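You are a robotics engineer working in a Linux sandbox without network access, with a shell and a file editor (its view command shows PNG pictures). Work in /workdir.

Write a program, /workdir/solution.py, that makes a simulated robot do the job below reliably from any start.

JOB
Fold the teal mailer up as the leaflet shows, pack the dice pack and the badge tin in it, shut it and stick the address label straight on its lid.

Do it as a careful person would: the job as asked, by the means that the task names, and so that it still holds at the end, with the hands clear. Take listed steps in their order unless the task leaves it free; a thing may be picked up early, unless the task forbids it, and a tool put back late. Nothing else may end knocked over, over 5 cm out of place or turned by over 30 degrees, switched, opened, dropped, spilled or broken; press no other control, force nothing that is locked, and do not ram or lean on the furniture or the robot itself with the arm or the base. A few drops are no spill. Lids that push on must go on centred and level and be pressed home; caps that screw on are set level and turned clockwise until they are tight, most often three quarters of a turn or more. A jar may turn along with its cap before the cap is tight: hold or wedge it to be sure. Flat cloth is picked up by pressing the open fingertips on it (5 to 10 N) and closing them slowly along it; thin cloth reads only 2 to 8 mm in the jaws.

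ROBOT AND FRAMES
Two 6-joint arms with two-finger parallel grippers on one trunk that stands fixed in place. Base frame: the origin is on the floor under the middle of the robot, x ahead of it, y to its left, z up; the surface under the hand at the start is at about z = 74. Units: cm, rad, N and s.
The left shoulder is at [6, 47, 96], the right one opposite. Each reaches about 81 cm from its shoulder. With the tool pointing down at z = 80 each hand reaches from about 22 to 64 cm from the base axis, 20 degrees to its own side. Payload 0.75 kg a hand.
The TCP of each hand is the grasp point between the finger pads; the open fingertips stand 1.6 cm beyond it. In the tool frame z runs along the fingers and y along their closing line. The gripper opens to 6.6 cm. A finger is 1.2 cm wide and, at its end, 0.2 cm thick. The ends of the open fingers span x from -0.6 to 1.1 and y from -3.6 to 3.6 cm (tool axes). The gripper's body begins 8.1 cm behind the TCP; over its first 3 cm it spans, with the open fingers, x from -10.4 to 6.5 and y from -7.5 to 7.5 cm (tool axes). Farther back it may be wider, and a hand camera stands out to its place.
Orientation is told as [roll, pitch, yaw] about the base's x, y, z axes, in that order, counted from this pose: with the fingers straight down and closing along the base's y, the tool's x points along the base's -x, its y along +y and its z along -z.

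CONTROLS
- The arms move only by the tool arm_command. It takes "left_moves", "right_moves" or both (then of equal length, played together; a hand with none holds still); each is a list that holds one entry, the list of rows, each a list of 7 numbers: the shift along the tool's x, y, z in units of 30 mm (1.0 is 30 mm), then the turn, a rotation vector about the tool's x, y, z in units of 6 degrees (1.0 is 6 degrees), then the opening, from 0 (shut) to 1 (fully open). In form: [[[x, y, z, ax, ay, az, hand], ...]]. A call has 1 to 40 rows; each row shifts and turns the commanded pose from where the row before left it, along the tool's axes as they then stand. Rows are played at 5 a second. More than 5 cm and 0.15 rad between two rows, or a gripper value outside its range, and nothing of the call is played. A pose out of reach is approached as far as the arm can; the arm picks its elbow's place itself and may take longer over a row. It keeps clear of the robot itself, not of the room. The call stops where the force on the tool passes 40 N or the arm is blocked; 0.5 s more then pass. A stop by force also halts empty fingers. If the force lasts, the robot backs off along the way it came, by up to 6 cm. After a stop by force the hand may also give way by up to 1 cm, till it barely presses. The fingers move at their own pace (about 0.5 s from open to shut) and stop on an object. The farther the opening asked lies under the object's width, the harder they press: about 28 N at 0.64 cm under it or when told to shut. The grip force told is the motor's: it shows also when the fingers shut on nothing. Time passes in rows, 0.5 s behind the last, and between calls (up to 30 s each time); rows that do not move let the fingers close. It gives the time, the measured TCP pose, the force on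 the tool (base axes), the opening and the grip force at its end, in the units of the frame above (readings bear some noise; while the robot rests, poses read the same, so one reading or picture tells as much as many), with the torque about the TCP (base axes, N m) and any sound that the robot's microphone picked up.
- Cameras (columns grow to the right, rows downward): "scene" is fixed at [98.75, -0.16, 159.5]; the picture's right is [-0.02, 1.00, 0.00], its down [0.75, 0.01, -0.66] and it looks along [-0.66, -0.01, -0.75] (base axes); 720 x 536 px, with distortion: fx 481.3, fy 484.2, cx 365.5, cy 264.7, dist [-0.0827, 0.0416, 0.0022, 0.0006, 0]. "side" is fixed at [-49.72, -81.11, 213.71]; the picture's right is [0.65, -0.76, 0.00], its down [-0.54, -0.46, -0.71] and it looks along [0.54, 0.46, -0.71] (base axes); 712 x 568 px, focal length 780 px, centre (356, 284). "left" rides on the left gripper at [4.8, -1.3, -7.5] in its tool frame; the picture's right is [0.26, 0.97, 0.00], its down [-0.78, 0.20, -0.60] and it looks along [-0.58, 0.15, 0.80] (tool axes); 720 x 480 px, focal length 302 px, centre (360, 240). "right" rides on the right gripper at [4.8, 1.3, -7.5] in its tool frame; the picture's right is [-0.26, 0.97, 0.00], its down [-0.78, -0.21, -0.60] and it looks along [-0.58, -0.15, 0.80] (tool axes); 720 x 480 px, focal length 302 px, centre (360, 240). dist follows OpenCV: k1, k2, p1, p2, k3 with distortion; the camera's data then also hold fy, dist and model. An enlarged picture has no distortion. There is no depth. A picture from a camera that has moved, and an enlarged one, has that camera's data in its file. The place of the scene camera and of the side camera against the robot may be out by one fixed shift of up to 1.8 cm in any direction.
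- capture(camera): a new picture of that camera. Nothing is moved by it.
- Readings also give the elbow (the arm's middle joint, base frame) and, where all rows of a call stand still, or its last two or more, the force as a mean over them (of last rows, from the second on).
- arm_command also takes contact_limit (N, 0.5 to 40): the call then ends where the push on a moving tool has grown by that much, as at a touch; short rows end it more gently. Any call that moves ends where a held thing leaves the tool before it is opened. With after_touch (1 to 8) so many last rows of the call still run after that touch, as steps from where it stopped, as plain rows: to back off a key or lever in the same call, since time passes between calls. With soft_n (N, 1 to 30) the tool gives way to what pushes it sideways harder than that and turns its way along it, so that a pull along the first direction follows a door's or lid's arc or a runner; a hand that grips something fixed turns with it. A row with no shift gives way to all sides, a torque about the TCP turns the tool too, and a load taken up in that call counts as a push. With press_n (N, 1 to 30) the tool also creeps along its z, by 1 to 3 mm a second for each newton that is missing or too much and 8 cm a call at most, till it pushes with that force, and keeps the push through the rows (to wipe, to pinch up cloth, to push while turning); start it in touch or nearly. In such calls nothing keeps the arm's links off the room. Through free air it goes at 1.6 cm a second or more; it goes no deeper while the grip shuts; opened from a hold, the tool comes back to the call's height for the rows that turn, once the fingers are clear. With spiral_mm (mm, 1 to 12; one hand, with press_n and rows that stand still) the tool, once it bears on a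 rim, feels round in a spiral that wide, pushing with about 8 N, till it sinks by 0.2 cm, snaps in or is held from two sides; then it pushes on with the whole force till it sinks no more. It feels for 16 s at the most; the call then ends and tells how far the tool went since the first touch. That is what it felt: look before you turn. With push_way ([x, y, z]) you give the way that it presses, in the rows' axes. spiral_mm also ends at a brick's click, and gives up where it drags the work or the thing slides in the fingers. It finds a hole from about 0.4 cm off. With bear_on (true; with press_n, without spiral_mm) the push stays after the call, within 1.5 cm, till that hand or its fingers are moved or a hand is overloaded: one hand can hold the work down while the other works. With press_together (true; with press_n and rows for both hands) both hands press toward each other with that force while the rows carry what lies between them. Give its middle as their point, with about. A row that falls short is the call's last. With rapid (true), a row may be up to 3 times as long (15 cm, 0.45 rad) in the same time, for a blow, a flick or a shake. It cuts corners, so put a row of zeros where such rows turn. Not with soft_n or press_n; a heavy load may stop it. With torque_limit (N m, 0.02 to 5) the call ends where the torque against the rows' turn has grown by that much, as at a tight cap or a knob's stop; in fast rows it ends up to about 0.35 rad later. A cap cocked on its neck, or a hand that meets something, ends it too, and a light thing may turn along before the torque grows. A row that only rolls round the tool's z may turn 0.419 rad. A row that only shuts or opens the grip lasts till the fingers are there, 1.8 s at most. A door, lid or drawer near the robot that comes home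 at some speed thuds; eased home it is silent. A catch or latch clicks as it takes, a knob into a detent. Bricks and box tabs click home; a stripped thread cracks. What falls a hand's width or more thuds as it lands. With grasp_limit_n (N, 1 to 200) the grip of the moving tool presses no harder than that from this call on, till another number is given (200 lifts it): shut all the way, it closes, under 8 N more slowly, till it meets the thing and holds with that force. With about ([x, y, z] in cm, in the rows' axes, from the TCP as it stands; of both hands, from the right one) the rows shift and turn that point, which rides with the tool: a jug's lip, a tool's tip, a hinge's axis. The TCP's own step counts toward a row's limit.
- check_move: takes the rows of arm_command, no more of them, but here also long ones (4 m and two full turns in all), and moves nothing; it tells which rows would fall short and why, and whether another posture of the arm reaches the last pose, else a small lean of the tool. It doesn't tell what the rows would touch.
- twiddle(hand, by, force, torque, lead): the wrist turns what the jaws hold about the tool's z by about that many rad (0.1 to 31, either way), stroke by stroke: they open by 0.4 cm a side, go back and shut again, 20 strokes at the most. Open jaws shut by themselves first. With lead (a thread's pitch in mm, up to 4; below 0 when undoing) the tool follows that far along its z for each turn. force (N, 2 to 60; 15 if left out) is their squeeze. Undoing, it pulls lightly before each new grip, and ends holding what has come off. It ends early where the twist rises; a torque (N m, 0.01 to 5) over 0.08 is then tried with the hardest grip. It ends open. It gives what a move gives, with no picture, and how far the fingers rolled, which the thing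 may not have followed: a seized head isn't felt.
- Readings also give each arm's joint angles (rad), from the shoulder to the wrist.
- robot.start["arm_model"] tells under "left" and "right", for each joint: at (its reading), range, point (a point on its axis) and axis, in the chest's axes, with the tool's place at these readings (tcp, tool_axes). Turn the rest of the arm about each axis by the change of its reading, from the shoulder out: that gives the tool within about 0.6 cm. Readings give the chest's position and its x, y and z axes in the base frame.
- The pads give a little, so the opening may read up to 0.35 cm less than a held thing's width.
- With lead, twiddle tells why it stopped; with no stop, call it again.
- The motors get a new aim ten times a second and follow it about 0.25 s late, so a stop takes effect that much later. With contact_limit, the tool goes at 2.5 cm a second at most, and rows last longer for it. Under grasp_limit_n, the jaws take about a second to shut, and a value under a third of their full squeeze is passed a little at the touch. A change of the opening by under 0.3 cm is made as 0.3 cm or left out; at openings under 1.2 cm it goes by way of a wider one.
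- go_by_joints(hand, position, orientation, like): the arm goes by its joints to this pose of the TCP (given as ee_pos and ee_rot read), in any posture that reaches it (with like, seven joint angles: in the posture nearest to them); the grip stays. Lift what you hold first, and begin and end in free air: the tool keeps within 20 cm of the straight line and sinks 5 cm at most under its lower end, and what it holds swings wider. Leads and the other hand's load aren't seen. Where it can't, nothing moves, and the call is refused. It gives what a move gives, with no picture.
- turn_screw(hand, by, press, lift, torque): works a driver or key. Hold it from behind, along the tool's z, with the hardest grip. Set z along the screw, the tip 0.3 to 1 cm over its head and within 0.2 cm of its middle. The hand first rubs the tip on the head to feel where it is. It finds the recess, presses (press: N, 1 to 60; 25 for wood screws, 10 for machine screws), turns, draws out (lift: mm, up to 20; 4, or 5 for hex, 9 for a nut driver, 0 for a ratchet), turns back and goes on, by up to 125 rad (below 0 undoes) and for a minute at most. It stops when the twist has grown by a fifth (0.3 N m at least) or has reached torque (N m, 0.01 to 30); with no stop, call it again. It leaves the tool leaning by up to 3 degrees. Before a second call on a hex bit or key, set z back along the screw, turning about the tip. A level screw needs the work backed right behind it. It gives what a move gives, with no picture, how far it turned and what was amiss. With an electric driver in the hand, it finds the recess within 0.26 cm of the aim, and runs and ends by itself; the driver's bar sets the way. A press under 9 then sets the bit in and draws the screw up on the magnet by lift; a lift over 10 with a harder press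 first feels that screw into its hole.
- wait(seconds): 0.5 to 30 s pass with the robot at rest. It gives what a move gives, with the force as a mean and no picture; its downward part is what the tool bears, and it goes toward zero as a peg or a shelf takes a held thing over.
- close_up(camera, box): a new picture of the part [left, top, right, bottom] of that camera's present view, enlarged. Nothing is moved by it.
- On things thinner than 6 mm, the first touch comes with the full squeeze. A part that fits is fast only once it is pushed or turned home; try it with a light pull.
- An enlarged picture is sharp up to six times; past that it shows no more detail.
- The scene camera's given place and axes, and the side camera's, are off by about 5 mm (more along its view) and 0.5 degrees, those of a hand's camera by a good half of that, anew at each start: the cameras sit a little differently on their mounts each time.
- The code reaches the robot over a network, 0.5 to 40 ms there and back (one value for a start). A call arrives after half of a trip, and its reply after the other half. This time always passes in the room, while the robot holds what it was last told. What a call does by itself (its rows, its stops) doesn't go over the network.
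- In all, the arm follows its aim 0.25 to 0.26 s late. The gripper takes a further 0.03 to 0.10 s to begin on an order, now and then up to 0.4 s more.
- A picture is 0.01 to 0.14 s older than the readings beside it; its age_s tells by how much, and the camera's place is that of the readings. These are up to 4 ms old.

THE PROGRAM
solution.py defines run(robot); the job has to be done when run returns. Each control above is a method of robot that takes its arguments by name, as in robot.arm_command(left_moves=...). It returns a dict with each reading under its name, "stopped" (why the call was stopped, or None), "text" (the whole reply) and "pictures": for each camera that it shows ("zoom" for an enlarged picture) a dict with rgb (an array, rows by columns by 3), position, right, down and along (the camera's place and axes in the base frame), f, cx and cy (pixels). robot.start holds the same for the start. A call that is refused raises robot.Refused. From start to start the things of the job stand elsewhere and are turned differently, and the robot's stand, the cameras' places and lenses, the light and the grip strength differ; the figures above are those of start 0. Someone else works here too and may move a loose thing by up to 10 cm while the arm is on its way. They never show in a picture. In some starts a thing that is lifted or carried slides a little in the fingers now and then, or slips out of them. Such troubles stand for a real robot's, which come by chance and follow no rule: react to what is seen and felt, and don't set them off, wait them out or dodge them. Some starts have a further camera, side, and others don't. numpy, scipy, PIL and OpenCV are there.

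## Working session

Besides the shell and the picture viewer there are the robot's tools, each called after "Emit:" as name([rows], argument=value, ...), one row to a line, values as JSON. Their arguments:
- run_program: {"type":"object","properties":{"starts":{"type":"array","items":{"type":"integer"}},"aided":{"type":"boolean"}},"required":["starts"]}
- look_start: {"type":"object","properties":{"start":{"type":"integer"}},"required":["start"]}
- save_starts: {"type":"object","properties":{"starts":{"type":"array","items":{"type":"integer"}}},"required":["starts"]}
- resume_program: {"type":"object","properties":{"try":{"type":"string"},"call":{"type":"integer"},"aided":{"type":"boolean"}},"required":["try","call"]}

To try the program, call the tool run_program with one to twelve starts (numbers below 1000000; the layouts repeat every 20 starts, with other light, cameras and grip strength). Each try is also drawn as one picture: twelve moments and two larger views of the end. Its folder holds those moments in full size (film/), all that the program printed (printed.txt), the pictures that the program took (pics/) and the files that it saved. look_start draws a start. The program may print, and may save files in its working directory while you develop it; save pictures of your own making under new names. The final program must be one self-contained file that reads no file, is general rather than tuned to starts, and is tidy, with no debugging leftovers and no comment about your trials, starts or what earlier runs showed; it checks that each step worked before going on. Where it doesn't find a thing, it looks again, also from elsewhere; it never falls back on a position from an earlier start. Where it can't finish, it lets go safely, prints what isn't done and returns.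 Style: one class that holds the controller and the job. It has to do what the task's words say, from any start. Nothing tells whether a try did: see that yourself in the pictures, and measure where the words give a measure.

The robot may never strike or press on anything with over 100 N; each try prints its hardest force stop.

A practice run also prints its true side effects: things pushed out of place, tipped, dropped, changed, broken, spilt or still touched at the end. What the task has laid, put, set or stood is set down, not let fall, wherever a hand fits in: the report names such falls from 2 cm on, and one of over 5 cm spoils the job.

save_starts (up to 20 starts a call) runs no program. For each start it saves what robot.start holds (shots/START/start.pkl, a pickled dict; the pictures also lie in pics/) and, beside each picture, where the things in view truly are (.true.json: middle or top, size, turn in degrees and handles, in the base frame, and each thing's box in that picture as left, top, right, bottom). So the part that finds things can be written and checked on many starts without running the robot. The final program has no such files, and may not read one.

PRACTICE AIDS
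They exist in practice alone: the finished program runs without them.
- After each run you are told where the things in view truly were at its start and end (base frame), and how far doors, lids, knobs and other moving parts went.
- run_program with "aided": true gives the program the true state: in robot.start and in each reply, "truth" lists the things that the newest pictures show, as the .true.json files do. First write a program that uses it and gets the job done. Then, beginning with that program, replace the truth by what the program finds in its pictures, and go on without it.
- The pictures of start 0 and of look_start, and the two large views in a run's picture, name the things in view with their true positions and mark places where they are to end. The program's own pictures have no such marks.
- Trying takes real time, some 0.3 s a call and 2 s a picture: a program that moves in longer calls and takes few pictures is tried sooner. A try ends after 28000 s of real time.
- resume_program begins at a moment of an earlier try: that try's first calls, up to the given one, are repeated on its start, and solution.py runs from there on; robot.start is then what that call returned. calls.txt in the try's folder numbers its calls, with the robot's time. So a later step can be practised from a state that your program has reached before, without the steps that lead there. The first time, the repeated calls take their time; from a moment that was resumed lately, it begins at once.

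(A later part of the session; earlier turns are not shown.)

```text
truly, parts that move: teal mailer left lid wing turns from 90 (shut) to 0 (open) degrees: 0 at the start, -5.8 to 172 on the way, 100 at the end; teal mailer right outer wall turns from 90 (shut) to 0 (open) degrees: -0 at the start, -3.3 to 90.5 on the way, 89.5 at the end; teal mailer left back ear turns from 90 (shut) to 0 (open) degrees: 0 at the start, -76.5 to 137.4 on the way, 89.5 at the end; teal mailer right back ear turns from 90 (shut) to 0 (open) degrees: 0 at the start, -76.5 to 145.9 on the way, 89.5 at the end; teal mailer right wall top turns from 90 (shut) to 0 (open) degrees: 0 at the start, -0.7 to 99 on the way, 92.6 at the end; teal mailer left inner wall turns from 90 (shut) to 0 (open) degrees: 0 at the start, -0.1 to 111.3 on the way, 87.4 at the end; teal mailer right inner wall turns from 90 (shut) to 0 (open) degrees: 0 at the start, 0 to 110.3 on the way, 86.7 at the end; teal mailer right front ear turns from 90 (shut) to 0 (open) degrees: -0 at the start, -63.2 to 165.4 on the way, 89.5 at the end
The mailer is folded, packed, shut and labelled.

start 243: the program ran to its end; ended at 551 s after 240 calls; force stops 0; side effects: none; picture: runs/151_start243/film.png
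truly, at the start (base frame, cm): teal mailer middle [28.5, 1.1, 74.1], turned -72.0 degrees; dice pack middle [57.3, 46.5, 74.9], turned -69.0 degrees; teal mailer inside top [28.9, 1.2, 74.3], turned -72.0 degrees; badge tin middle [42.8, 43.5, 74.8], turned -7.0 degrees; address label middle [38.6, -39.0, 81.5], turned -59.0 degrees; teal mailer left lid wing middle [41.0, 16.1, 74.1], turned to 0.0 degrees (shut 90.0, open 0.0); teal mailer right outer wall middle [32.4, -10.6, 74.1], turned to -0.0 degrees (shut 90.0, open 0.0); teal mailer left back ear middle [32.8, 14.5, 74.1], turned to 0.0 degrees (shut 90.0, open 0.0); teal mailer right back ear middle [39.9, -7.1, 74.1], turned to 0.0 degrees (shut 90.0, open 0.0); teal mailer right wall top middle [33.4, -13.7, 74.1], turned to 0.0 degrees (shut 90.0, open 0.0); teal mailer back wall middle [36.5, 3.7, 74.1], turned to -0.0 degrees (shut 90.0, open 0.0); teal mailer right inner wall middle [34.4, -16.8, 74.1], turned to 0.0 degrees (shut 90.0, open 0.0); teal mailer right front ear middle [24.3, -12.3, 74.1], turned to -0.0 degrees (shut 90.0, open 0.0); teal mailer left inner wall middle [22.6, 19.0, 74.1], turned to 0.0 degrees (shut 90.0, open 0.0); teal mailer right lid wing middle [47.5, -3.5, 74.1], turned to 0.0 degrees (shut 90.0, open 0.0); teal mailer left wall top middle [23.6, 15.9, 74.1], turned to 0.0 degrees (shut 90.0, open 0.0)
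truly, at the end (base frame, cm): teal mailer middle [24.7, -1.5, 74.2], turned -70.0 degrees; dice pack middle [57.3, 46.5, 74.9], turned -69.0 degrees; teal mailer inside top [25.0, -1.4, 74.3], turned -70.0 degrees; badge tin middle [42.8, 43.5, 74.8], turned -7.0 degrees; address label middle [38.6, -39.0, 81.5], turned -59.0 degrees; teal mailer left lid wing middle [32.4, 12.1, 83.3], turned to 20.4 degrees (shut 90.0, open 0.0); teal mailer tuck flap middle [41.1, 4.3, 88.8], turned to 0.1 degrees (shut 90.0, open 0.0); teal mailer right inner wall middle [31.0, -19.3, 74.2], turned to 0.1 degrees (shut 90.0, open 0.0); teal mailer right lid wing middle [39.9, -7.1, 82.8], turned to 0.4 degrees (shut 90.0, open 0.0); label feeder middle [42.8, -36.5, 77.7], turned -59.0 degrees; teal mailer right wall top middle [29.9, -16.2, 74.2], turned to -0.1 degrees (shut 90.0, open 0.0); teal mailer left back ear middle [27.6, 11.6, 76.3], turned to 0.1 degrees (shut 90.0, open 0.0); teal mailer right back ear middle [35.2, -9.8, 76.3], turned to 0.2 degrees (shut 90.0, open 0.0); teal mailer right outer wall middle [28.8, -13.1, 74.2], turned to 0.1 degrees (shut 90.0, open 0.0); teal mailer lid middle [36.4, 2.7, 82.8], turned to 0.1 degrees (shut 90.0, open 0.0); teal mailer right front ear middle [20.7, -15.0, 74.2], turned to 0.1 degrees (shut 90.0, open 0.0)
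truly, parts that move: teal mailer left lid wing turns from 90 (shut) to 0 (open) degrees: 0 at the start, -0.1 to 40.1 on the way, 20.4 at the end; teal mailer right outer wall turns from 90 (shut) to 0 (open) degrees: -0 at the start, -4 to 0.5 on the way, 0.1 at the end; teal mailer left back ear turns from 90 (shut) to 0 (open) degrees: 0 at the start, 0 to 0.1 on the way, 0.1 at the end; teal mailer right back ear turns from 90 (shut) to 0 (open) degrees: 0 at the start, 0 to 0.2 on the way, 0.2 at the end; teal mailer right wall top turns from 90 (shut) to 0 (open) degrees: 0 at the start, -0.7 to 2 on the way, -0.1 at the end; teal mailer back wall turns from 90 (shut) to 0 (open) degrees: -0 at the start, -0.1 to 59.3 on the way, 50.5 at the end; teal mailer right inner wall turns from 90 (shut) to 0 (open) degrees: 0 at the start, 0 to 3 on the way, 0.1 at the end; teal mailer right front ear turns from 90 (shut) to 0 (open) degrees: -0 at the start, -0 to 0.1 on the way, 0.1 at the end
Trying again: the arm stopped: out of reach
Trying again: the arm stopped: out of reach
Trying again: the arm stopped: out of reach
Trying again: the arm stopped: out of reach
Trying again: the arm stopped: out of reach
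Trying again: the arm stopped: out of reach
Trying again: the arm stopped: out of reach
Trying again: the arm stopped: out of reach
Trying again: the arm stopped: out of reach
Trying again: the arm stopped: out of reach
Trying again: the arm stopped: out of reach
Trying again: the arm stopped: out of reach
Not done: folding the back wall, folding the front wall, folding the left ears, raising the left wall, locking the left wall, folding the right ears, raising the right wall, locking the right wall, packing, folding the wings, shutting the lid, sticking the label on (repeating the step did not help).
```

View /workdir/runs/151_start243/film.png

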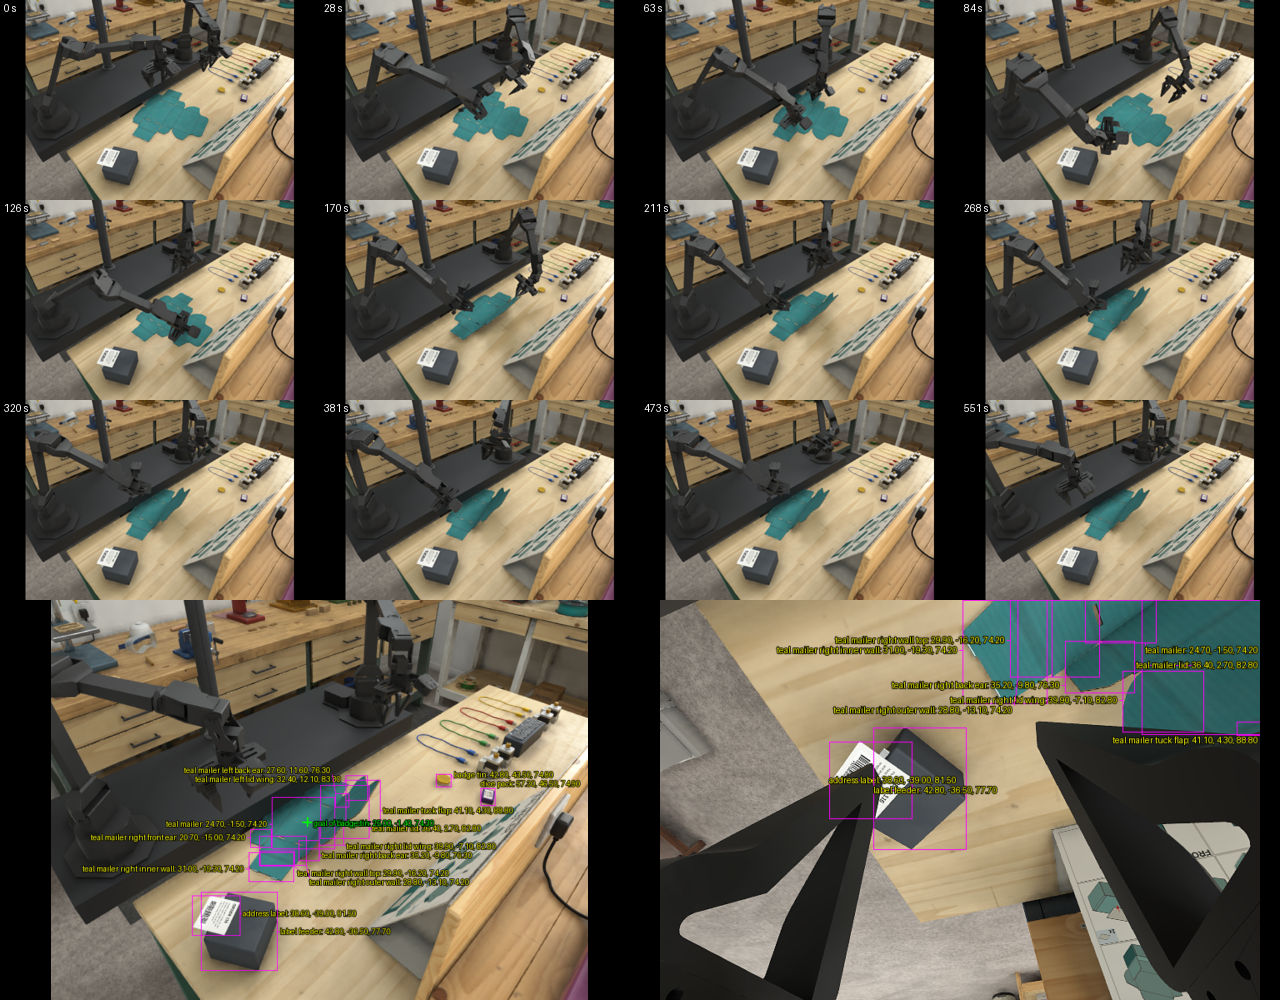

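```bash
cd /workdir && sed -n 520,1130p solution.py
```

```text
            legs = {side: (*self.sent[side], *end) for side, end in zip(poses, ends)}
            count = int(np.ceil(max(max(np.linalg.norm(to - at) / 4.8, np.linalg.norm(turn_vector(R.T @ Q)) / .14, 1)
                                    for at, R, to, Q, _ in legs.values())))
            aims += [i] * count
            for side, (at, R, to, Q, jaw) in legs.items():
                spin = turn_vector(R.T @ Q) / count
                rows[side] += [np.r_[(to - at) @ R @ turn(spin * j) / count / 3, np.degrees(spin) / 6,
                                     np.clip(jaw, 0, 1)].tolist() for j in range(count)]
                self.sent[side] = to, Q
        for first in range(0, len(aims), 40):
            reply = self.call('arm_command', **{HANDS[side] + '_moves': [rows[side][first:first + 40]] for side in rows})
            let_go = re.search(r'row (\d+) \((\w+) hand\): the held thing left', reply['stopped'] or '')
            if let_go and self.jaw[RIGHT if let_go[2] == 'right' else LEFT] > .1:
                i = aims[min(first + int(let_go[1]), len(aims) - 1)]
                rest = {side: poses[side][i:] if side in poses else [(*self.sent[side], self.jaw[side])] * (aims[-1] + 1 - i)
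                        for side in HANDS}
                for side in HANDS:
                    self.jump(side, *rest[side][0][:2], self.joints(side))
                return rest
            if reply['stopped'] or 'out of reach' in reply['text']:
                raise RuntimeError(f"the arm stopped: {reply['stopped'] or 'out of reach'}")

    def play(self, steps):
        """Plays the steps of one hand or both; raises where the arms did not follow."""
        count = max(map(len, steps.values()))
        poses = {side: self.lead(side, path + path[-1:] * (count - len(path))) for side, path in steps.items()}
        for _ in range(count + 2):
            poses = poses and self.send(poses)
        if any(np.abs(self.joints(side) - self.aim[side]).max() > .8 for side in steps):
            raise RuntimeError('an arm took another posture')

    def move(self, keys, pace=2.5):
        self.play({side: self.trace(side, waypoints, pace) for side, waypoints in keys.items()})

    def go(self, side, *keys, pace=2.5):
        self.move({side: keys}, pace)

    def swing(self, goals):
        """Takes the hands through free air, joint by joint, to one waypoint each."""
        steps = {}
        for side, goal in goals.items():
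            jaw, finger = goal.get('jaw', self.jaw[side]), goal.get('finger', 0)
            q = self.solve(side, goal['at'] - goal['R'] @ fingertip(jaw, finger), goal['R'])
            count = int(np.abs(q - self.aim[side]).max() / .07) + 1
            steps[side] = [(q, jaw, np.zeros(3), finger) for q in np.linspace(self.aim[side], q, count + 1)[1:]]
        self.play(steps)

    def squared(self):
        """Turns directions meant for a mailer that lies square to the robot into the mailer's frame."""
        return turn([0, 0, SQUARE - self.box[2]])

    def in_box(self, place):
        """Middle and axes, in the mailer's frame, of a place (x, y, turn) on the table."""
        origin, B = box_frame(self.box)
        at, R = box_frame(place)
        return B.T @ (at - origin), B.T @ R

    def holds(self, side):
        return self.push[side].any()

    def stand_by(self, *sides):
        """Brings the hands to the place from which they look at the mailer."""
        Q = self.squared()
        (x, y, z), by = self.outlook
        self.swing({side: key(Q @ vec(side * x, y, z), Q @ lean(side, by, 3), 1) for side in sides})

    def leave(self, side, *keys):
        """Takes a hand's push off and leads it away through the waypoints."""
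        self.go(side, key(push=0, rows=2), *keys)
        self.stand_by(side)

    def park(self):
        for side in HANDS:
            tcp = vec(32, -26 * side, 101)
            self.jump(side, tcp, DOWN, arm_joints(side, tcp, DOWN))
            self.take_over(side)
            self.sent[side] = tcp, DOWN

    def withdraw(self):
        """Takes every push off, sets down what is carried, opens both hands, draws them back and parks them."""
        carrying = self.jaw[LEFT] < .05 and self.width(LEFT) > 1.3
        for side in HANDS:
            self.take_over(side)
            with suppress(RuntimeError):
                self.jump(side, self.sent[side][0] + UP * .7, self.sent[side][1], self.joints(side))
        if carrying:
            self.call('arm_command', left_moves=[[[0] * 7] * 40], press_n=8, push_way=(-self.sent[LEFT][1][2]).tolist())
            self.take_over(LEFT)
        for side, hand in HANDS.items():
            at, R = self.sent[side]
            jaw = min(1, self.jaw[side] + .2)
            clear = np.clip(TABLE + 26 - (at - R[:, 2] * 6)[2], 0, 12)
            rows = [[0, 0, 0, 0, 0, 0, jaw]] * 4 + [[0, 0, -.4, 0, 0, 0, jaw]] * 5
            rows += [[*map(float, R[2] * clear / 15), 0, 0, 0, jaw]] * 5
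            self.call('arm_command', **{hand + '_moves': [rows]})
        self.park()

    # Seeing

    def lens(self, side, cal):
        """Place and axes of a hand's camera in its tool frame."""
        axes = np.array([[-.256 * side, .9667, 0], [-.775, -.205 * side, -.597], [-.577, -.153 * side, .802]]).T
        return vec(4.81, 1.28 * side, -7.53) + cal[9:12], turn(cal[12:15]) @ Rotation.from_matrix(axes).as_matrix()

    def camera(self, side, q, cal):
        tcp, R = self.true_pose(side, q, cal)
        eye, axes = self.lens(side, cal)
        return tcp + R @ eye, R @ axes

    def look(self, side):
        rgb = self.call('capture', camera=HANDS[side])['pictures'][HANDS[side]]['rgb']
        return self.make_view(side, self.joints(side), rgb)

    def make_view(self, side, q, rgb):
        """A hand's picture, its colours balanced on the grey fingers, with where it is teal and where the robot hides the view."""
        fingers = np.zeros(rgb.shape[:2], np.uint8)
        for finger in (-1, 1):
            corners = project((FINGER_CORNERS + [0, self.width(side) / 2, 0]) * [1, finger, 1], *self.lens(side, self.cal[side]))[0]
            cv2.fillConvexPoly(fingers, cv2.convexHull(corners.astype(np.int32)), 1)
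        if side not in self.balance:
            grey = np.median(rgb[fingers > 0], 0) + 1
            self.balance[side] = np.clip(FINGER_HUE * grey[1] / grey, .8, 1.25).astype(np.float32)
        image = cv2.GaussianBlur(rgb * self.balance[side], (0, 0), .6)
        cyan = (image[..., 1] + image[..., 2]) / 2
        tealness = (cyan - image[..., 0]) / (cyan + 12)
        dark = ((image.max(2) < 88) & (tealness < .25) & (tealness > -.3)).astype(np.uint8)
        dark = cv2.morphologyEx(dark, cv2.MORPH_OPEN, np.ones((11, 11))) | fingers
        dark[[0, -1]] = dark[:, [0, -1]] = 1
        eye, axes = self.camera(side, q, self.cal[side])
        return dict(side=side, q=q, eye=eye, axes=axes, image=image, teal=np.clip((tealness - .12) / .3, 0, 1),
                    hidden=cv2.dilate(dark, np.ones((7, 7))).astype(np.float32))

    def card_frames(self, pose, folds):
        origin, B = box_frame(pose)
        turns, shifts = panel_frames(folds)
        return B @ turns, origin + shifts @ B.T

    def card_depths(self, view, pixels, turns, shifts):
        """For each pixel and panel, how far off the panel lies there; endless where it is missed."""
        eyes = np.einsum('pji,pj->pi', turns, view['eye'] - shifts)
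        ways = (rays(pixels, view['axes']) @ turns).transpose(1, 0, 2)
        far = (CARD / 2 - eyes[:, 2]) / (ways[..., 2] + 1e-9)
        return np.where((panel_at(eyes + ways * far[..., None]) == np.arange(len(NAMES))) & (far > 0), far, np.inf)

    def card_edges(self, view, pose, folds, reach):
        """Seeks the card's edges that should show in a view, reach cm around where the model has them.

        Returns the edge points in the flat blank, their panels, the pixels found with their normals,
        and for each point whether it was found.
        """
        turns, shifts = self.card_frames(pose, folds)
        eye, axes = view['eye'], view['axes']
        eyes = np.einsum('pji,pj->pi', turns, eye - shifts)
        flat = RIM + UP * CARD * (eyes[RIM_PANEL, 2:] > CARD / 2)
        R = turns[RIM_PANEL]
        points = np.einsum('nij,nj->ni', R, flat) + shifts[RIM_PANEL]
        outward = np.einsum('nij,nj->ni', R, RIM_NORMAL)
        pixels, depth = project(points, eye, axes)
        normals = across(pixels, project(points + np.cross(R[:, :, 2], outward) * .05, eye, axes)[0])
        normals *= np.sign(((project(points + outward * .05, eye, axes)[0] - pixels) * normals).sum(1))[:, None]
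        to_eye = (eye - points) / np.linalg.norm(eye - points, axis=1)[:, None]

        def other_card(pixels):
            depths = self.card_depths(view, pixels, turns, shifts)
            return np.where(np.arange(len(NAMES)) != RIM_PANEL[:, None], depths, np.inf).min(1)

        cut_shows = RIM_CUT & (CARD * FOCAL / depth * (outward * to_eye).sum(1) > 2)
        beyond = np.where(RIM_CUT, 3, .45 * FOCAL / depth)[:, None]
        shows = (other_card(pixels) > depth - .4) & (cut_shows | np.isinf(other_card(pixels + beyond * normals)))
        shows &= RIM_CUT | np.isinf(self.card_depths(view, pixels + beyond * normals, turns, shifts).min(1))
        shows &= (depth > 4) & (np.abs((R[:, :, 2] * to_eye).sum(1)) > .2) & (sample(view['hidden'], pixels, 1.) < .1)
        shows &= ~np.isin(RIM_PANEL, [NAMES.index(name) for name in self.locked if 'ear' in name or 'inner' in name])
        found, fall = find_edges(view['teal'], pixels[shows], normals[shows], reach * FOCAL / depth[shows], view['hidden'])
        return flat[shows], RIM_PANEL[shows], found, normals[shows], fall > .35

    def misfit(self, edges, frames, eye, axes):
        """How far the found edges lie from the model's, in cm."""
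        flat, panel, found, normals, seen = edges
        pixels, depth = project(np.einsum('nij,nj->ni', frames[0][panel], flat) + frames[1][panel], eye, axes)
        return (((pixels - found) * normals).sum(1) * depth / FOCAL)[seen]

    def fit_card(self, views, pose, folds, free, reaches=(1.5, 1.5, .9, .5, .3, .2)):
        """Fits the mailer's pose and the free creases to the views: the pose, the folds and what was found."""
        start = x = np.r_[pose, [folds[name] for name in free]]
        spread = np.r_[2, 2, .1, [15.] * len(free)]

        def state(x):
            return x[:3], {**folds, **dict(zip(free, x[3:]))}

        for reach in reaches:
            edges = [self.card_edges(view, *state(x), reach) for view in views]

            def residuals(x):
                frames = self.card_frames(*state(x))
                misfits = [self.misfit(e, frames, view['eye'], view['axes']) for e, view in zip(edges, views)]
                return np.r_[soften(np.concatenate(misfits), reach / 3) * 4, (x - start) / spread]

            x = least_squares(residuals, x, x_scale=spread, max_nfev=8).x
        return *state(x), np.concatenate([e[4] for e in edges])

    def outline_error(self, views, pose, folds):
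        """The share of the teal, the leaflet's apart, on which the views and the model disagree."""
        frames, wrong, teal = self.card_frames(pose, folds), 0, 1
        for view in views:
            pixels = GRID[sample(view['hidden'], GRID) < .1]
            covered = np.isfinite(self.card_depths(view, pixels, *frames).min(1))
            ways = rays(pixels, view['axes'])
            ahead = view['eye'] + ways * (LEAFLET[0] - view['eye'][0]) / np.maximum(ways[:, :1], 1e-3)
            seen = (sample(view['teal'], pixels) > .5) & (covered | (np.abs(ahead - LEAFLET) > (1, 38, 17)).any(1))
            wrong += (covered != seen).sum()
            teal += seen.sum()
        return wrong / teal

    def search_card(self, views):
        """The mailer's rough pose, wherever it may lie."""
        def error(pose):
            return self.outline_error(views, pose, self.folds)

        starts = [self.box + [x, y, a] for x in (-7, 0, 7) for y in (-8, 0, 8) for a in (-.5, 0, .5)]
        ends = []
        for pose in sorted(starts, key=error)[:3]:
            for step in (3, 3, 3, 2, 2, 1, 1, .5, .5):
                for axis in np.diag([1, 1, .05]) * step:
                    pose = min((pose, pose - axis, pose + axis), key=error)
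            ends.append(pose)
        return min(ends, key=error)

    def scan_folds(self, views, scan):
        """The folds that fit the views best, with the creases in scan tried over their ranges (from, to)."""
        moved = []
        for i, name in enumerate(NAMES[1:], 1):
            if name in scan or NAMES.index(PANELS[name][0]) in moved:
                moved.append(i)

        def score(folds):
            edges = [self.card_edges(view, self.box, folds, .25) for view in views]
            found = sum((np.where(e[4], 1, -1.5) * np.isin(e[1], moved)).sum() for e in edges)
            return found - 300 * self.outline_error(views, self.box, folds)

        ends = []
        starts = [{name: low + share * (high - low) for name, (low, high) in scan.items()} for share in (0, .55) if len(scan) > 1]
        for start in [{}] + starts:
            folds = {**self.folds, **start}
            for name, (low, high) in scan.items():
                folds = max(({**folds, name: float(angle)} for angle in range(low, high + 1, 4)), key=score)
            ends.append(folds)
        return max(ends, key=score)

    def survey(self, scan=None):
        """Looks with both hands and updates the mailer's pose and its creases.

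        The creases in scan are sought over their whole range (from, to), the others near where they were.
        """
        views = [self.look(side) for side in HANDS]
        scan = scan or {}
        free = [name for name, angle in self.folds.items() if name in scan or abs(angle) > 5 and name not in self.locked]
        for lost in (False, True):
            if lost:
                self.box = self.search_card(views)
            self.box = self.fit_card(views, self.box, self.folds, [], (1.5, 1.5, .8, .4))[0]
            self.folds = self.scan_folds(views, scan)
            self.box, self.folds, found = self.fit_card(views, self.box, self.folds, free, (.8, .5, .3, .2))
            self.mismatch = self.outline_error(views, self.box, self.folds)
            if found.sum() > 40 and found.mean() > .6 and self.mismatch < .55:
                return
        raise RuntimeError('the mailer does not look as expected')

    def free_edges(self, view, pose):
        """The flat blank's edges in a view whose camera is not well known yet."""
        view = dict(view)
        frames = self.card_frames(pose, self.folds)
        for reach in (2.5, 2.5, 1.8, 1.2, .7, .45, .3, .2):
            edges = self.card_edges(view, pose, self.folds, reach)

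            def residuals(x):
                misfit = self.misfit(edges, frames, view['eye'] + x[:3], turn(x[3:]) @ view['axes'])
                return np.r_[soften(misfit, reach / 5) * 16, x[:3] * .3, x[3:] * 3]
< truncated lines 278-340 >
...r
        best, height = (0, None), TABLE + shape[:, 2].max()
        extent = cv2.contourArea(cv2.convexHull(shape[:, :2].astype(np.float32)))
        for mask in colour_masks(view['image'], name):
            mask = cv2.morphologyEx(mask.astype(np.uint8), cv2.MORPH_CLOSE, np.ones((3, 3)))
            for contour in cv2.findContours(mask, cv2.RETR_EXTERNAL, cv2.CHAIN_APPROX_NONE)[0]:
                pixels = contour[::max(1, len(contour) // 120), 0].astype(float)
                ways = rays(pixels, axes)
                if len(pixels) < 40 or ways[:, 2].max() > -.2:
                    continue
                flat = (eye + ways * ((height - eye[2]) / ways[:, 2:]))[:, :2].astype(np.float32)
                middle, _, angle = cv2.minAreaRect(flat)
                on_table = 15 < middle[0] < 70 and abs(middle[1]) < 70
                if not (on_table and .25 < cv2.contourArea(cv2.convexHull(flat)) / extent < 2.5):
                    continue

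                def misfit(place):
                    origin, B = box_frame(place)
                    corners, depth = project(origin + shape @ B.T, eye, axes)
                    corners = corners[cv2.convexHull(corners.astype(np.float32), returnPoints=False)[:, 0]]
                    normals = -across(corners, np.roll(corners, -1, 0))
                    outside = (pixels @ normals.T - (corners * normals).sum(1)).max(1) + .5
                    return outside * depth.mean() / FOCAL, cv2.arcLength(corners.astype(np.float32), True)

                for quarter in TURNS.get(name, (0, 90)):
                    start = place = vec(*middle, np.radians(angle + quarter))
                    for scale in (.4, .12):
                        place = least_squares(lambda x: np.r_[soften(misfit(x)[0], scale), (x - start) * .05],
                                              place, x_scale=[1, 1, .3], max_nfev=10).x
                    off, around = misfit(place)
                    met = np.exp(-(off / .25) ** 2).mean() * min(1, cv2.arcLength(contour, True) / around)
                    if met > best[0]:
                        best = met, place
        return best

    # Working the card

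    def insist(self, step, done, scan=None, tries=4):
        """Repeats a step until it has worked, looking at the mailer after each go."""
        for _ in range(tries):
            if done():
                return
            try:
                step()
                self.survey(scan)
            except RuntimeError as trouble:
                print('Trying again:', trouble)
                self.withdraw()
                self.box = self.search_card([self.look(side) for side in HANDS])
                self.stand_by(*HANDS)
                self.survey(scan)
        if not done():
            raise RuntimeError('repeating the step did not help')

    def lies_at(self, place, leeway):
        return np.linalg.norm((self.box - (*place, SQUARE)) * (.75, .75, 13)) < leeway

    def lay(self, place, step):
        """Brings the mailer square to a place, with more leeway after each go."""
        leeway = iter(np.linspace(1, 2.5, 6))
        self.insist(step, lambda: self.lies_at(place, next(leeway)), tries=5)

    def way_to(self, place, pace):
        """Shifts and turns, in the mailer's frame, that take it square to a place."""
        shift, spin = self.in_box((*place, SQUARE))[0], SQUARE - self.box[2]
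        count = int(max(2, np.linalg.norm(shift) / pace, abs(spin) / .06))
        return [(shift * u, turn(UP * spin * u)) for u in np.arange(1, count + 1) / count]

    def drag(self, place, x, y):
        """Slides the mailer under two fingertips; it ends away from the robot, which takes up the joints' play."""
        def slide(spot):
            path = [spot] + [shift + Q @ spot for shift, Q in way]
            ways = [unit(b - a + 1e-6) * [1, 1, 0] for a, b in zip(path, path[1:])]
            return [key(at, push=2 * ahead - 6.5 * UP) for at, ahead in zip(path[1:], ways)]

        way = self.way_to((place[0] - 3, place[1]), .8)
        way += [(way[-1][0] + way[-1][1] @ [0, run, 0], way[-1][1]) for run in (.75, 1.5, 2.25, 3)]
        self.swing({side: key((side * x, y, 8), self.squared() @ lean(side, 12, -7), 0) for side in HANDS})
        self.move({side: [key((side * x, y, 1.5)), key((side * x, y, .35), rows=2), key(push=-6.5 * UP)] for side in HANDS})
        spots = {side: vec(*self.tip(side)[:2], .35) for side in HANDS}
        self.move({side: slide(spots[side]) for side in HANDS})
        self.box = vec(*place, SQUARE)
        for _ in range(4):
            lags = {side: (spots[side] - self.tip(side)) * [1, 1, 0] for side in HANDS}
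            if max(map(np.linalg.norm, lags.values())) < .4:
                break
            self.move({side: [key(push=self.push[side] + 1.5 * lags[side], rows=2)] for side in HANDS})
        self.move({side: [key(push=-6.5 * UP, rows=2), key(push=0), key(spots[side] + UP * 1.2, rows=2),
                          key(spots[side] + [side * 2, -1, 8])] for side in HANDS})
        self.stand_by(*HANDS)

    def pin(self, x, y, R, force):
        """The right hand's fingertips hold flat card down on the table."""
        self.swing({RIGHT: key((x + 4, y - 2, 7.5), R, 0)})
        self.go(RIGHT, key((x, y, 3.3)), key((x, y, 1.3)), key((x, y, .32), rows=3), key(push=-force * UP))

    def unpin(self):
        at = self.goal(RIGHT)[0]
        self.go(RIGHT, key(push=-4 * UP, rows=2), key(push=0), key(at + UP, rows=2), key(at + UP * 3), key(at + [4, -2, 7]))

    def pry(self, side, hinge, y, length, force, angles):
        """Pushes a fingertip against a flat flap's cut edge and carries the edge through the angles by friction."""
        R, way = lean(side, 18), inward(side, 1, 0)
        edge = vec(side * (hinge + length), y, 0)
        self.swing({side: key(edge - way * 1.5 + UP * 7, R, .7, finger=lower(R))})
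        for _ in range(4):
            near = edge + UP * .06
            self.go(side, key(near - way + UP * .7, push=0), key(near - way * .6, push=-2 * UP, rows=3),
                    key(near - way * .1, push=way * force - 2 * UP, rows=2))
            short = (edge - self.tip(side)) @ way
            if -.6 < short < .45 and self.tip(side)[2] < .17:
                break
            edge = edge + UP * (.09 if short > .45 else -.13)
        self.go(side, key(edge - way * .1, push=way * force - 8 * UP, rows=3))
        arc = [key(edge + way * length - (length + .1) * (way * np.cos(a) - UP * np.sin(a)),
                   push=force * (way * np.cos(a) - UP * np.sin(a))) for a in np.radians(angles)]
        height = length * np.sin(np.radians(angles[-1]))
        self.go(side, key(push=way * force - UP, rows=2), *arc, key(), key(edge - way * .5 + UP * height, push=0),
                key(edge - way * 1.5 + UP * 5), pace=5)

    def scoop(self, edge, at, R):
        """The left hand slides a finger under a raised flap and pinches it."""
        way = unit(R[:, 2] * [1, 1, 0])
        under = vec(*edge, 0) + way * 1.5
        self.swing({LEFT: key(under - way * 3.5 + UP * 6, R, .4, finger=lower(R))})
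        self.go(LEFT, key(under - way * 3.3 + UP), key(under - way * 3 + UP * .6, rows=2), key(under + UP * .6, rows=5),
                key(under + UP), key(at - UP * .2, rows=3), key(at, jaw=0, rows=5), key(rows=3, finger=0))
        if self.width(LEFT) > .08:
            return True
        self.leave(LEFT, key(jaw=.4), key(at - R[:, 2] * 6))
        return False

    def raise_back(self):
        """Takes the lid by its left wing and pulls the back wall up and over by it, sparing the lid's crease."""
        def wing(back, fold=None):
            fold = np.interp(back, [0, 60], [40, 8]) if fold is None else fold
            return flap_grip({'back': back, 'lid': max(-7, -back / 3), 'left wing': fold}, 'left wing', -11.4, 18, -18)

        first = self.folds['back'] * (self.folds['back'] > 28)
        if not first:
            self.pin(4, 16, lean(RIGHT, 35), 18)
            self.pry(LEFT, 8.22, 17.6, 4.92, 5.5, np.linspace(10.5, 42, 4))
            pinched = self.scoop((-13.1, 18.5), *wing(0))
            self.unpin()
            if not pinched:
                return self.stand_by(RIGHT)
        self.pin(4, -3.6, tilt(RIGHT, 42, -10, -100), 16)
        if first:
            at, R = wing(first, 5)[0], wing(first)[1]
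            self.swing({LEFT: key(at - R[:, 2] * 9 + [0, -8, 0], R, .8)})
            self.go(LEFT, key(at - R[:, 2] * 6), key(at, rows=4), key(*wing(first), jaw=0, rows=5), key(rows=2))
        self.go(LEFT, *[key(*wing(back)) for back in np.arange(75, first, -5)[::-1]], key(rows=5), key(*wing(62), rows=2))
        self.unpin()
        self.pin(17.8, 0, lean(RIGHT, 22), 16)
        self.go(LEFT, *[key(*wing(back)) for back in range(67, 133, 5)])
        self.wait(5)
        self.go(LEFT, *[key(*wing(*folds)) for folds in ((125, 4), (117, 0), (109, -12), (100, -22), (92, -22), (85, -5))])
        at, R = wing(85, -5)
        self.leave(LEFT, key(jaw=.5, rows=4), key(at - R[:, 2] * 6), key(at - R[:, 2] * 8 + [0, -8, 0]))
        self.unpin()
        self.stand_by(RIGHT)
        self.folds['back'] = 68

    def squash(self, end, x, r):
        """Presses a wall slowly far past upright, so that its crease sets square."""
        way = on_wall(end, x, 151, r)[1]
        self.go(LEFT, key(on_wall(end, x, 151, r)[0], push=way * 7, rows=10))
        for force in np.minimum(7 + .7 * np.arange(1, 13), 13):
            _, y, z = self.tip(LEFT)
            angle = np.degrees(np.arctan2(z - CARD / 2, end * y - 5.4)) + 2
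            if angle > 157:
                break
            self.go(LEFT, key(on_wall(end, x, max(151, angle + 3), r)[0], push=way * force, rows=5))
        self.wait(1)

    def set_back(self):
        """Reaches behind the raised lid and presses the back wall over; the hand's camera passes wide of the tuck flap."""
        def wall(angle, r=5, force=0, rows=1, hand=(28, -8)):
            at, way = on_wall(1, -4, angle, r)
            return key(at, lean(LEFT, *hand), push=way * force, rows=rows)

        def behind(angle):
            at = on_wall(1, -6, angle, 14)[0] + [0, 6, 0]
            return [key((-21, -2, 17), lean(LEFT, 40), 0), key(at + [-14, 0, 2], lean(LEFT, 50)), key(at, lean(LEFT, 50, -6))]

        over = [key((-5, 8, 13), lean(LEFT, 50, -22)), wall(105, 11, hand=(48, -26)), wall(118, 8, hand=(40, -22))]
        self.pin(17.8, 0, lean(RIGHT, 22), 16)
        self.go(LEFT, *behind(self.folds['back']), *over, wall(128, 6, 1.5), wall(135, 5, 2.5, 3), wall(142, 5, 4, 3))
        self.squash(1, -4, 5)
        self.go(LEFT, wall(140), wall(128, 6), *over[::-1], *behind(80)[::-1])
        self.unpin()
        self.stand_by(*HANDS)
        self.folds.update({'back': 94, 'left back ear': -38, 'right back ear': -38})

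    def raise_front(self):
        """Takes the front wall by its left ear and bends it until its edge stays off the table."""
        def ear(front):
            folds = {'front': front, 'left front ear': np.interp(front, [0, 50], [40, 30])}
            return flap_grip(folds, 'left front ear', -12.3, -8.6, 6)

        self.pin(4, -3.6, tilt(RIGHT, 48, 10, -105), 16)
        self.pry(LEFT, 9, -8, 4.9, 3, np.linspace(9, 45, 5))
        if self.scoop((-13.9, -8.7), *ear(0)):
            self.go(LEFT, *[key(*ear(front)) for front in (*range(5, 46, 5), 40, 30)])
            at, R = ear(30)
            self.leave(LEFT, key(jaw=.4, rows=4), key(at - R[:, 2] * 5))
        self.unpin()
        self.stand_by(RIGHT)

    def set_front(self):
        """Ploughs the front wall up from below and presses it over; on the wall's edge the fingertip would drag it back."""
        def wall(angle, r, force=0, rows=1):
            at, way = on_wall(-1, 5, angle, r)
            return key(at, push=way * force, rows=rows)

        first = max(8, self.folds['front'] - 15)
        start, lever = on_wall(-1, 5, 0, 7)[0], np.interp(first, [20, 60], [4.8, 4.2])
        plough = [wall(angle, np.interp(angle, [45, 100], [5.2, lever]), np.interp(angle, [15, 45], [.5, 2.2]))
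                  for angle in range(15, 136, 8) if angle > first]
        self.pin(12, -1.5, tilt(RIGHT, 42, -5, -100), 16)
        self.swing({LEFT: key((-8, -13, 10), tilt(LEFT, 15, 60, 30), 0)})
        self.go(LEFT, key(start + UP * 7, tilt(LEFT, 34, 58, 30)), key(start + UP * .55), wall(first, lever + .5), *plough,
                wall(142, lever, 4, 4))
        self.squash(-1, 5, lever)
        self.go(LEFT, *[wall(angle, lever - .4) for angle in range(143, 70, -12)], wall(60, 7), key((-8, -10, 10)))
        self.unpin()
        self.stand_by(*HANDS)
        self.folds.update({'front': 92, 'left front ear': -31, 'right front ear': -31})

    def pinch(self, side, at, R, jaw, force):
        """Comes down over a standing panel's edge, pinches it and bears down on it."""
        self.go(side, key(at - R[:, 2] * 5.5, R, jaw, finger=0), key(at, rows=4), key(jaw=0, rows=4), key(rows=2),
                key(push=-force * UP, rows=3))
        if not .08 < self.width(side) < 1.3:
            raise RuntimeError(f'the {HANDS[side]} hand missed the card')

    def unpinch(self, side, *keys):
        at, R = self.goal(side)
        self.leave(side, key(jaw=.5, rows=3), key(at - R[:, 2] * 6), *keys)

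    def steady(self, side):
        """The other hand holds the mailer for work on one side: by the front wall, or by the finished left wall."""
        if side == LEFT and not self.holds(RIGHT):
            self.swing({RIGHT: key((9, -5.4, 12), lean(RIGHT, 18, 0, 90), .55)})
            self.pinch(RIGHT, vec(6, -5.4, 3.6), lean(RIGHT, 18, 0, 90), .55, 10)
        if side == RIGHT and not self.holds(LEFT):
            self.swing({LEFT: key((-9, -5, 12), lean(LEFT, 0, 30), .45)})
            self.pinch(LEFT, vec(-9, -1, 3.8), lean(LEFT, 0, 30), .45, 10)

    def carry(self, side, place):
        """The hand that holds the mailer for work on one side slides it square to a place."""
        self.steady(side)
        at, R = self.goal(-side)
        self.go(-side, key(push=-UP), *[key(shift + Q @ at, Q @ R) for shift, Q in self.way_to(place, 1.2)],
                key(push=-10 * UP, rows=2))
        self.box = vec(*place, SQUARE)

    def bring(self, side, place):
        self.insist(lambda: self.carry(side, place), lambda: np.linalg.norm(self.box[:2] - place) < 1.6)

    def put_back(self):
        self.carry(RIGHT, FOR_REST)
        self.unpinch(LEFT)

    def fold_ear(self, side, end):
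        """A fingertip takes one ear round, well past square; at the back the hand passes the lid's wing."""
        name = f"{HANDS[side]} {'front' if end < 0 else 'back'} ear"
        folds = {**self.folds, 'front': 90} if side == LEFT else self.folds
        hand = ([48] * 4, (8, 0, -5, -5), [15] * 4) if end < 0 else ((50, 52, 52, 52), (-10, 15, 17, 22), (0, -18, -15, 15))

        def ear(angle, off=.5, force=0):
            height = np.interp(angle, [90, 152], [1.9, 1.5])
```

```bash
cd /workdir && cut -c1-200 runs/151_start243/calls.txt | sed -n 1,130p; ls runs/151_start243/pics | grep png | tr '\n' ' '
```

```text
1 1.0 s go_by_joints
2 2.6 s go_by_joints
3 2.7 s capture
4 2.7 s capture
5 5.9 s arm_command
6 5.9 s capture
7 6.0 s capture
8 9.6 s arm_command
9 9.6 s capture
10 9.6 s capture
11 16.6 s arm_command
12 16.6 s capture
13 16.7 s capture
14 19.6 s arm_command
15 19.6 s capture
16 19.7 s capture
17 28.4 s arm_command
18 28.4 s capture
19 28.4 s capture
20 42.0 s arm_command
21 42.0 s capture
22 42.0 s capture
23 46.2 s arm_command
24 46.2 s capture
25 49.1 s arm_command
26 49.1 s capture
27 52.1 s arm_command
28 52.1 s capture
29 53.9 s arm_command
30 54.0 s capture
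31 58.1 s arm_command
32 61.2 s arm_command
33 63.2 s arm_command
34 65.8 s arm_command
35 66.7 s arm_command
36 67.6 s arm_command
37 68.6 s arm_command
38 69.5 s arm_command
39 71.8 s arm_command
40 74.5 s arm_command
41 74.6 s capture
42 74.6 s capture
43 76.0 s arm_command
44 76.0 s capture
45 76.0 s capture
46 78.8 s arm_command
47 78.8 s capture
48 78.9 s capture
49 83.9 s arm_command
50 83.9 s capture
51 83.9 s capture
52 92.6 s arm_command
53 94.1 s arm_command
54 94.1 s capture
55 94.2 s capture
56 119.3 s arm_command
57 119.4 s capture
58 119.4 s capture
59 123.3 s arm_command
60 126.0 s arm_command
61 129.5 s arm_command
62 131.8 s arm_command
63 134.2 s arm_command
64 135.3 s arm_command
65 138.0 s arm_command
66 145.7 s arm_command
67 150.7 s arm_command
68 153.3 s arm_command
69 160.1 s arm_command
70 162.6 s arm_command
71 167.7 s arm_command
72 170.1 s arm_command
73 176.8 s arm_command
74 179.3 s arm_command
75 182.7 s arm_command
76 183.4 s go_by_joints
77 184.2 s go_by_joints
78 186.3 s arm_command
79 189.8 s arm_command
80 193.5 s go_by_joints
81 194.6 s go_by_joints
82 194.7 s capture
83 194.7 s capture
84 199.2 s arm_command
85 199.2 s capture
86 199.3 s capture
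87 210.6 s arm_command
88 213.2 s arm_command
89 218.5 s arm_command
90 222.1 s arm_command
91 225.2 s arm_command
92 227.6 s arm_command
93 234.1 s arm_command
94 236.6 s arm_command
95 239.6 s arm_command
96 240.3 s go_by_joints
97 241.1 s go_by_joints
98 244.5 s arm_command
99 248.0 s arm_command
100 251.4 s go_by_joints
101 252.6 s go_by_joints
102 252.6 s capture
103 252.6 s capture
104 257.4 s arm_command
105 257.4 s capture
106 257.4 s capture
107 268.2 s arm_command
108 270.7 s arm_command
109 274.1 s arm_command
110 274.8 s go_by_joints
111 275.6 s go_by_joints
112 279.1 s arm_command
113 282.6 s arm_command
114 284.6 s go_by_joints
115 287.2 s go_by_joints
116 287.2 s capture
117 287.2 s capture
118 291.8 s arm_command
119 291.8 s capture
120 291.8 s capture
121 303.6 s arm_command
122 306.1 s arm_command
123 309.4 s arm_command
124 310.2 s go_by_joints
125 310.9 s go_by_joints
126 314.5 s arm_command
127 318.0 s arm_command
128 320.0 s go_by_joints
129 322.6 s go_by_joints
130 322.6 s capture
000_left.png 000_right.png 000_scene.png 000_side.png 003_left.png 004_right.png 007_left.png 008_right.png 010_left.png 011_right.png 014_left.png 015_right.png 017_left.png 018_right.png 021_left.png 022_right.png 025_left.png 026_right.png 028_left.png 031_left.png 033_left.png 035_left.png 050_left.png 051_right.png 053_left.png 054_right.png 056_left.png 057_right.png 060_left.png 061_right.png 065_left.png 066_right.png 069_left.png 070_right.png 101_left.png 102_right.png 104_left.png 105_right.png 125_left.png 126_right.png 128_left.png 129_right.png 141_left.png 142_right.png 144_left.png 145_right.png 157_left.png 158_right.png 160_left.png 161_right.png 170_left.png 171_right.png 173_left.png 174_right.png 183_left.png 184_right.png 186_left.png 187_right.png 196_left.png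 197_right.png 199_left.png 200_right.png 209_left.png 210_right.png 212_left.png 213_right.png 224_left.png 225_right.png 228_left.png 229_right.png 240_left.png 241_right.png 243_left.png 244_right.png 253_left.png 254_right.png 256_left.png 257_right.png 266_left.png 267_right.png 269_left.png 270_right.png 
```

```bash
cd /workdir && sed -n 795,862p solution.py; echo ......; sed -n 1130,1704p solution.py | grep -n "def " ; cat dev/replay.py; cat /tmp/r226.py; cat dev/mkx
```

```text
                misfit = self.misfit(edges, frames, view['eye'] + x[:3], turn(x[3:]) @ view['axes'])
                return np.r_[soften(misfit, reach / 5) * 16, x[:3] * .3, x[3:] * 3]

            x = least_squares(residuals, np.zeros(6), x_scale=[1] * 3 + [.05] * 3, max_nfev=8).x
            view['eye'], view['axes'] = view['eye'] + x[:3], turn(x[3:]) @ view['axes']
        return self.card_edges(view, pose, self.folds, .2)

    def finger_edges(self, view, reach):
        """The outline of the open fingers, which ties the camera to the fingertips."""
        lens = self.lens(view['side'], self.cal[view['side']])
        pixels = project(FINGER_RIM, *lens)[0]
        normals = across(pixels, project(FINGER_RIM + FINGER_WAY * .01, *lens)[0])
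        found, fall = find_edges(view['image'].max(2), pixels, normals, np.full(len(pixels), reach), 0 * view['hidden'])
        return found, normals * (fall > 20)[:, None]

    def fit_arms(self, sightings):
        """Fits both arms' calibration and the blank's pose in each set of views; tells how well they agree."""
        spread = np.r_[CAL_SPREAD, CAL_SPREAD, [5, 5, .2] * len(sightings)]
        poses = np.concatenate([pose for pose, _ in sightings])
        x, mean = np.r_[self.cal[LEFT], self.cal[RIGHT], poses], np.r_[np.zeros(30), poses]
        for reach in (16, 8, 3):
            fingers = [[self.finger_edges(view, reach) for view in views] for _, views in sightings]

            def residuals(x):
                cal, misfits = {LEFT: x[:15], RIGHT: x[15:30]}, []
                for (_, views), outlines, pose in zip(sightings, fingers, x[30:].reshape(-1, 3)):
                    frames = self.card_frames(pose, self.folds)
                    for view, (found, normals) in zip(views, outlines):
                        side = view['side']
                        misfits.append(self.misfit(view['edges'], frames, *self.camera(side, view['q'], cal[side])) * 15)
                        misfits.append(((project(FINGER_RIM, *self.lens(side, cal[side]))[0] - found) * normals).sum(1))
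                return np.r_[soften(np.concatenate(misfits), reach / 3) * .3, (x - mean) / spread]

            fit = least_squares(residuals, x, x_scale=spread, max_nfev=15)
            x = fit.x
            self.cal, self.box = {LEFT: x[:15], RIGHT: x[15:30]}, x[-3:]
        return (np.abs(fit.fun) < .3).mean()

    def calibrate(self, outlooks):
        """Looks at the flat blank from several sides and calibrates the arms on it, again while some view finds few edges."""
        views = []
        middle, axes = self.in_box((self.box[0], self.box[1] / 2, SQUARE))
        for (x, y, z), by, azimuth, roll in outlooks:
            self.swing({side: key(middle + axes @ vec(side * x, y, z), axes @ tilt(side, by, azimuth, roll), 1)
                        for side in HANDS})
            views += [self.look(side) for side in HANDS]
        before = self.cal
        self.box = rough = self.search_card(views[:6])
        for _ in range(3):
            for view in views:
                view['eye'], view['axes'] = self.camera(view['side'], view['q'], self.cal[view['side']])
                view['edges'] = self.free_edges(view, self.box)
            found, sightings = [view['edges'][4] for view in views], self.sightings + [(self.box, views)]
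            agreed = sum(map(np.sum, found)) > 300 and self.fit_arms(sightings) > .7
            if agreed and all(seen.sum() >= .75 * len(seen) for seen in found):
                break
        if not agreed:
            self.cal, self.box = before, rough
            raise RuntimeError('the pictures of the flat mailer do not agree')
        self.sightings = sightings
        self.stand_by(*HANDS)

    def find_thing(self, view, name, floor):
        """Fits a thing's outline to the blobs of its colour: how much of it is met, and its place."""
        eye, axes, shape = view['eye'], view['axes'], SHAPES[name] + UP * floor
        best, height = (0, None), TABLE + shape[:, 2].max()
        extent = cv2.contourArea(cv2.convexHull(shape[:, :2].astype(np.float32)))
        for mask in colour_masks(view['image'], name):
......
14:    def fold_ears(self, side):
21:    def take_side(self, side, last):
40:    def pry_side(self, side, heel):
51:    def raise_side(self, side):
61:    def crease_side(self, side):
72:    def roll_side(self, side):
98:    def pinch_tuck(self, side):
106:    def straighten_lid(self):
114:    def reopen(self):
116:        def tuck(lid):
131:    def fold_wing(self, side):
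134:        def wing(angle, off=.5, r=3.5, force=0):
147:    def press_strip(self):
154:    def release_strip(self):
157:    def crease_tuck(self):
170:    def sight_tuck(self):
176:    def curl_tuck(self, lever):
178:        def plan():
197:    def shut_lid(self, lever):
199:        def astride(lid, tuck, r):
205:        def shove(lid, back, force):
222:    def press_lid(self):
232:    def look_over(self, side, spot, height, floor=0):
239:    def seek(self, side, name):
262:    def lay_flat(self, stance, place):
274:    def room(self, side, poses):
289:    def grasp_for(self, name, place):
304:    def pick(self, name):
306:        def unmoved():
331:    def put(self, at, back_off):
339:    def clutter(self, spot):
346:    def make_room(self):
348:        def in_the_way(name):
351:        def move_aside(name):
369:    def is_packed(self, name):
372:    def look_inside(self, name):
380:    def pack(self, name, x):
394:    def peel_label(self):
400:        def ease(choice):
415:    def lay_label(self):
417:        def landing(height, by):
438:    def see_label(self, name, height):
450:    def rub_label(self):
464:    def find_mailer(self):
469:    def square_up(self):
473:    def fold_back(self):
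474:        def next_step():
482:    def fold_front(self):
488:    def fold_ears_in(self, side):
493:    def fold_side(self, side):
503:    def lock_side(self, side):
512:    def pack_things(self):
516:    def fold_wings(self):
522:    def shut(self):
523:        def next_step():
533:    def stick_label(self):
541:    def stages(self):
558:    def run(self):
574:def run(robot):
# offline replay of an unaided run's pictures; mounts taken from a dev run
import sys,json; sys.path.insert(0,'/workdir/dev')
from ov import *
def campose(p):
    j=json.load(open(p[:-3]+'json')); return np.array(j['position']),Rotation.from_matrix(np.array([j['right'],j['down'],j['along']]).T).as_matrix()
def mounts(run):
    M={}
    for r in load(run).values():
        if 'pic' in r and 'side' in r:
            t,R=arm_chain(r['side'],r['q'])[:2]; e,A=campose(r['pic']); M.setdefault(r['side'],[]).append(np.r_[R.T@(e-t),turn_vector(R.T@A)])
    print({k:np.std(v,0).round(3) for k,v in M.items()})
    return {k:np.mean(v,0) for k,v in M.items()}
def player(run,M):
    pics=[p for p in sorted(glob.glob(rundir(run)+'/pics/*.png')) if '/000_' not in p]
    class O(MailerPacker):
        def __init__(s):
            s.take_over=lambda k:None
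            class Rb: start=dict(left_width=6.59,right_width=6.59)
            super().__init__(Rb); s.pics=list(pics); s.views={}
        def swing(s,g): pass
        def get(s,n):
            p=[p for p in pics if f'/{n:03d}_' in p][0]; side=LEFT if 'left' in p else RIGHT
            e,A=campose(p); R=A@turn(M[side][3:]).T; q=arm_joints(side,e-R@M[side][:3],R)
            return s.make_view(side,q,cv2.imread(p)[...,::-1].copy())
        def look(s,side): return s.get(s.todo.pop(0))
    return O()
import sys,base64; sys.path.insert(0,'/workdir/dev')
from replay import *
M=mounts('138_start215'); o=player('145_start226',M)
o.todo=[3,4,7,8,10,11,14,15,17,18,21,22,25,26]
o.box=o.search_card([o.look(s) for s in HANDS]); o.calibrate(FIRST_LOOKS); o.survey(); print(o.box*[1,1,57.3])
o.box=vec(*FOR_LID,SQUARE); o.todo=[50,51,53,54,56,57,60,61,65,66,69,70]
o.survey(); print(o.box*[1,1,57.3]); o.calibrate(SECOND_LOOKS); o.survey(); print(o.box*[1,1,57.3])
for k in HANDS: print(np.degrees(o.cal[k][:6]).round(1),o.cal[k][6:12].round(2))
o.locked={n for n in NAMES if n.split()[0] in ('left','right') and 'wing' not in n}; o.folds.update(dict.fromkeys(list(o.locked)+['front','back'],90))
o.box=vec(*FOR_REST,SQUARE); o.folds.update({'left wing':99,'right wing':99})
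sh={'lid': (-10, 94), 'tuck': (-46, 90)}
for a,scan,pre in ((384,{'right wing':(0,110),'lid':(-10,18)},{}),(399,sh,{'lid':1,'tuck':45}),(414,sh,{'lid':90,'tuck':90}),(425,sh,{'lid':12}),(440,sh,{'lid':1,'tuck':45}),(455,sh,{'lid':90,'tuck':90})):
    o.folds.update(pre); o.todo=[a,a+1]; o.survey(scan); print(a,(o.box*[1,1,57.3]).round(1),{k:round(v) for k,v in o.folds.items() if k not in o.locked},round(o.mismatch,2))
    pickle.dump({k:getattr(o,k) for k in ('cal','balance','box','folds','locked')},open(f'/tmp/s226_{a}.pkl','wb'))
#!/usr/bin/env python3
# mkx state.pkl name : writes dev/<name>.py that starts the dev build from that state
import sys,base64
b=base64.b64encode(open(sys.argv[1],'rb').read()).decode()
open(f'/workdir/dev/{sys.argv[2]}.py','w').write(f'''
_init=Dev.__init__
def _i(s,robot):
    _init(s,robot); s.__dict__.update(pickle.loads(base64.b64decode({b!r})))
    s.sightings=[1,2]; s.gauge=vec(0,0,0); s.outlook=HIGH_OUTLOOK
    s.park(); s.stand_by(*HANDS); s.survey()
Dev.__init__=_i
_insist=Dev.insist
Dev.insist=lambda s,step,done,scan=None,tries=4: _insist(s,step,done,scan,min(tries,int({sys.argv[3] if len(sys.argv)>3 else 99})))
''')
```

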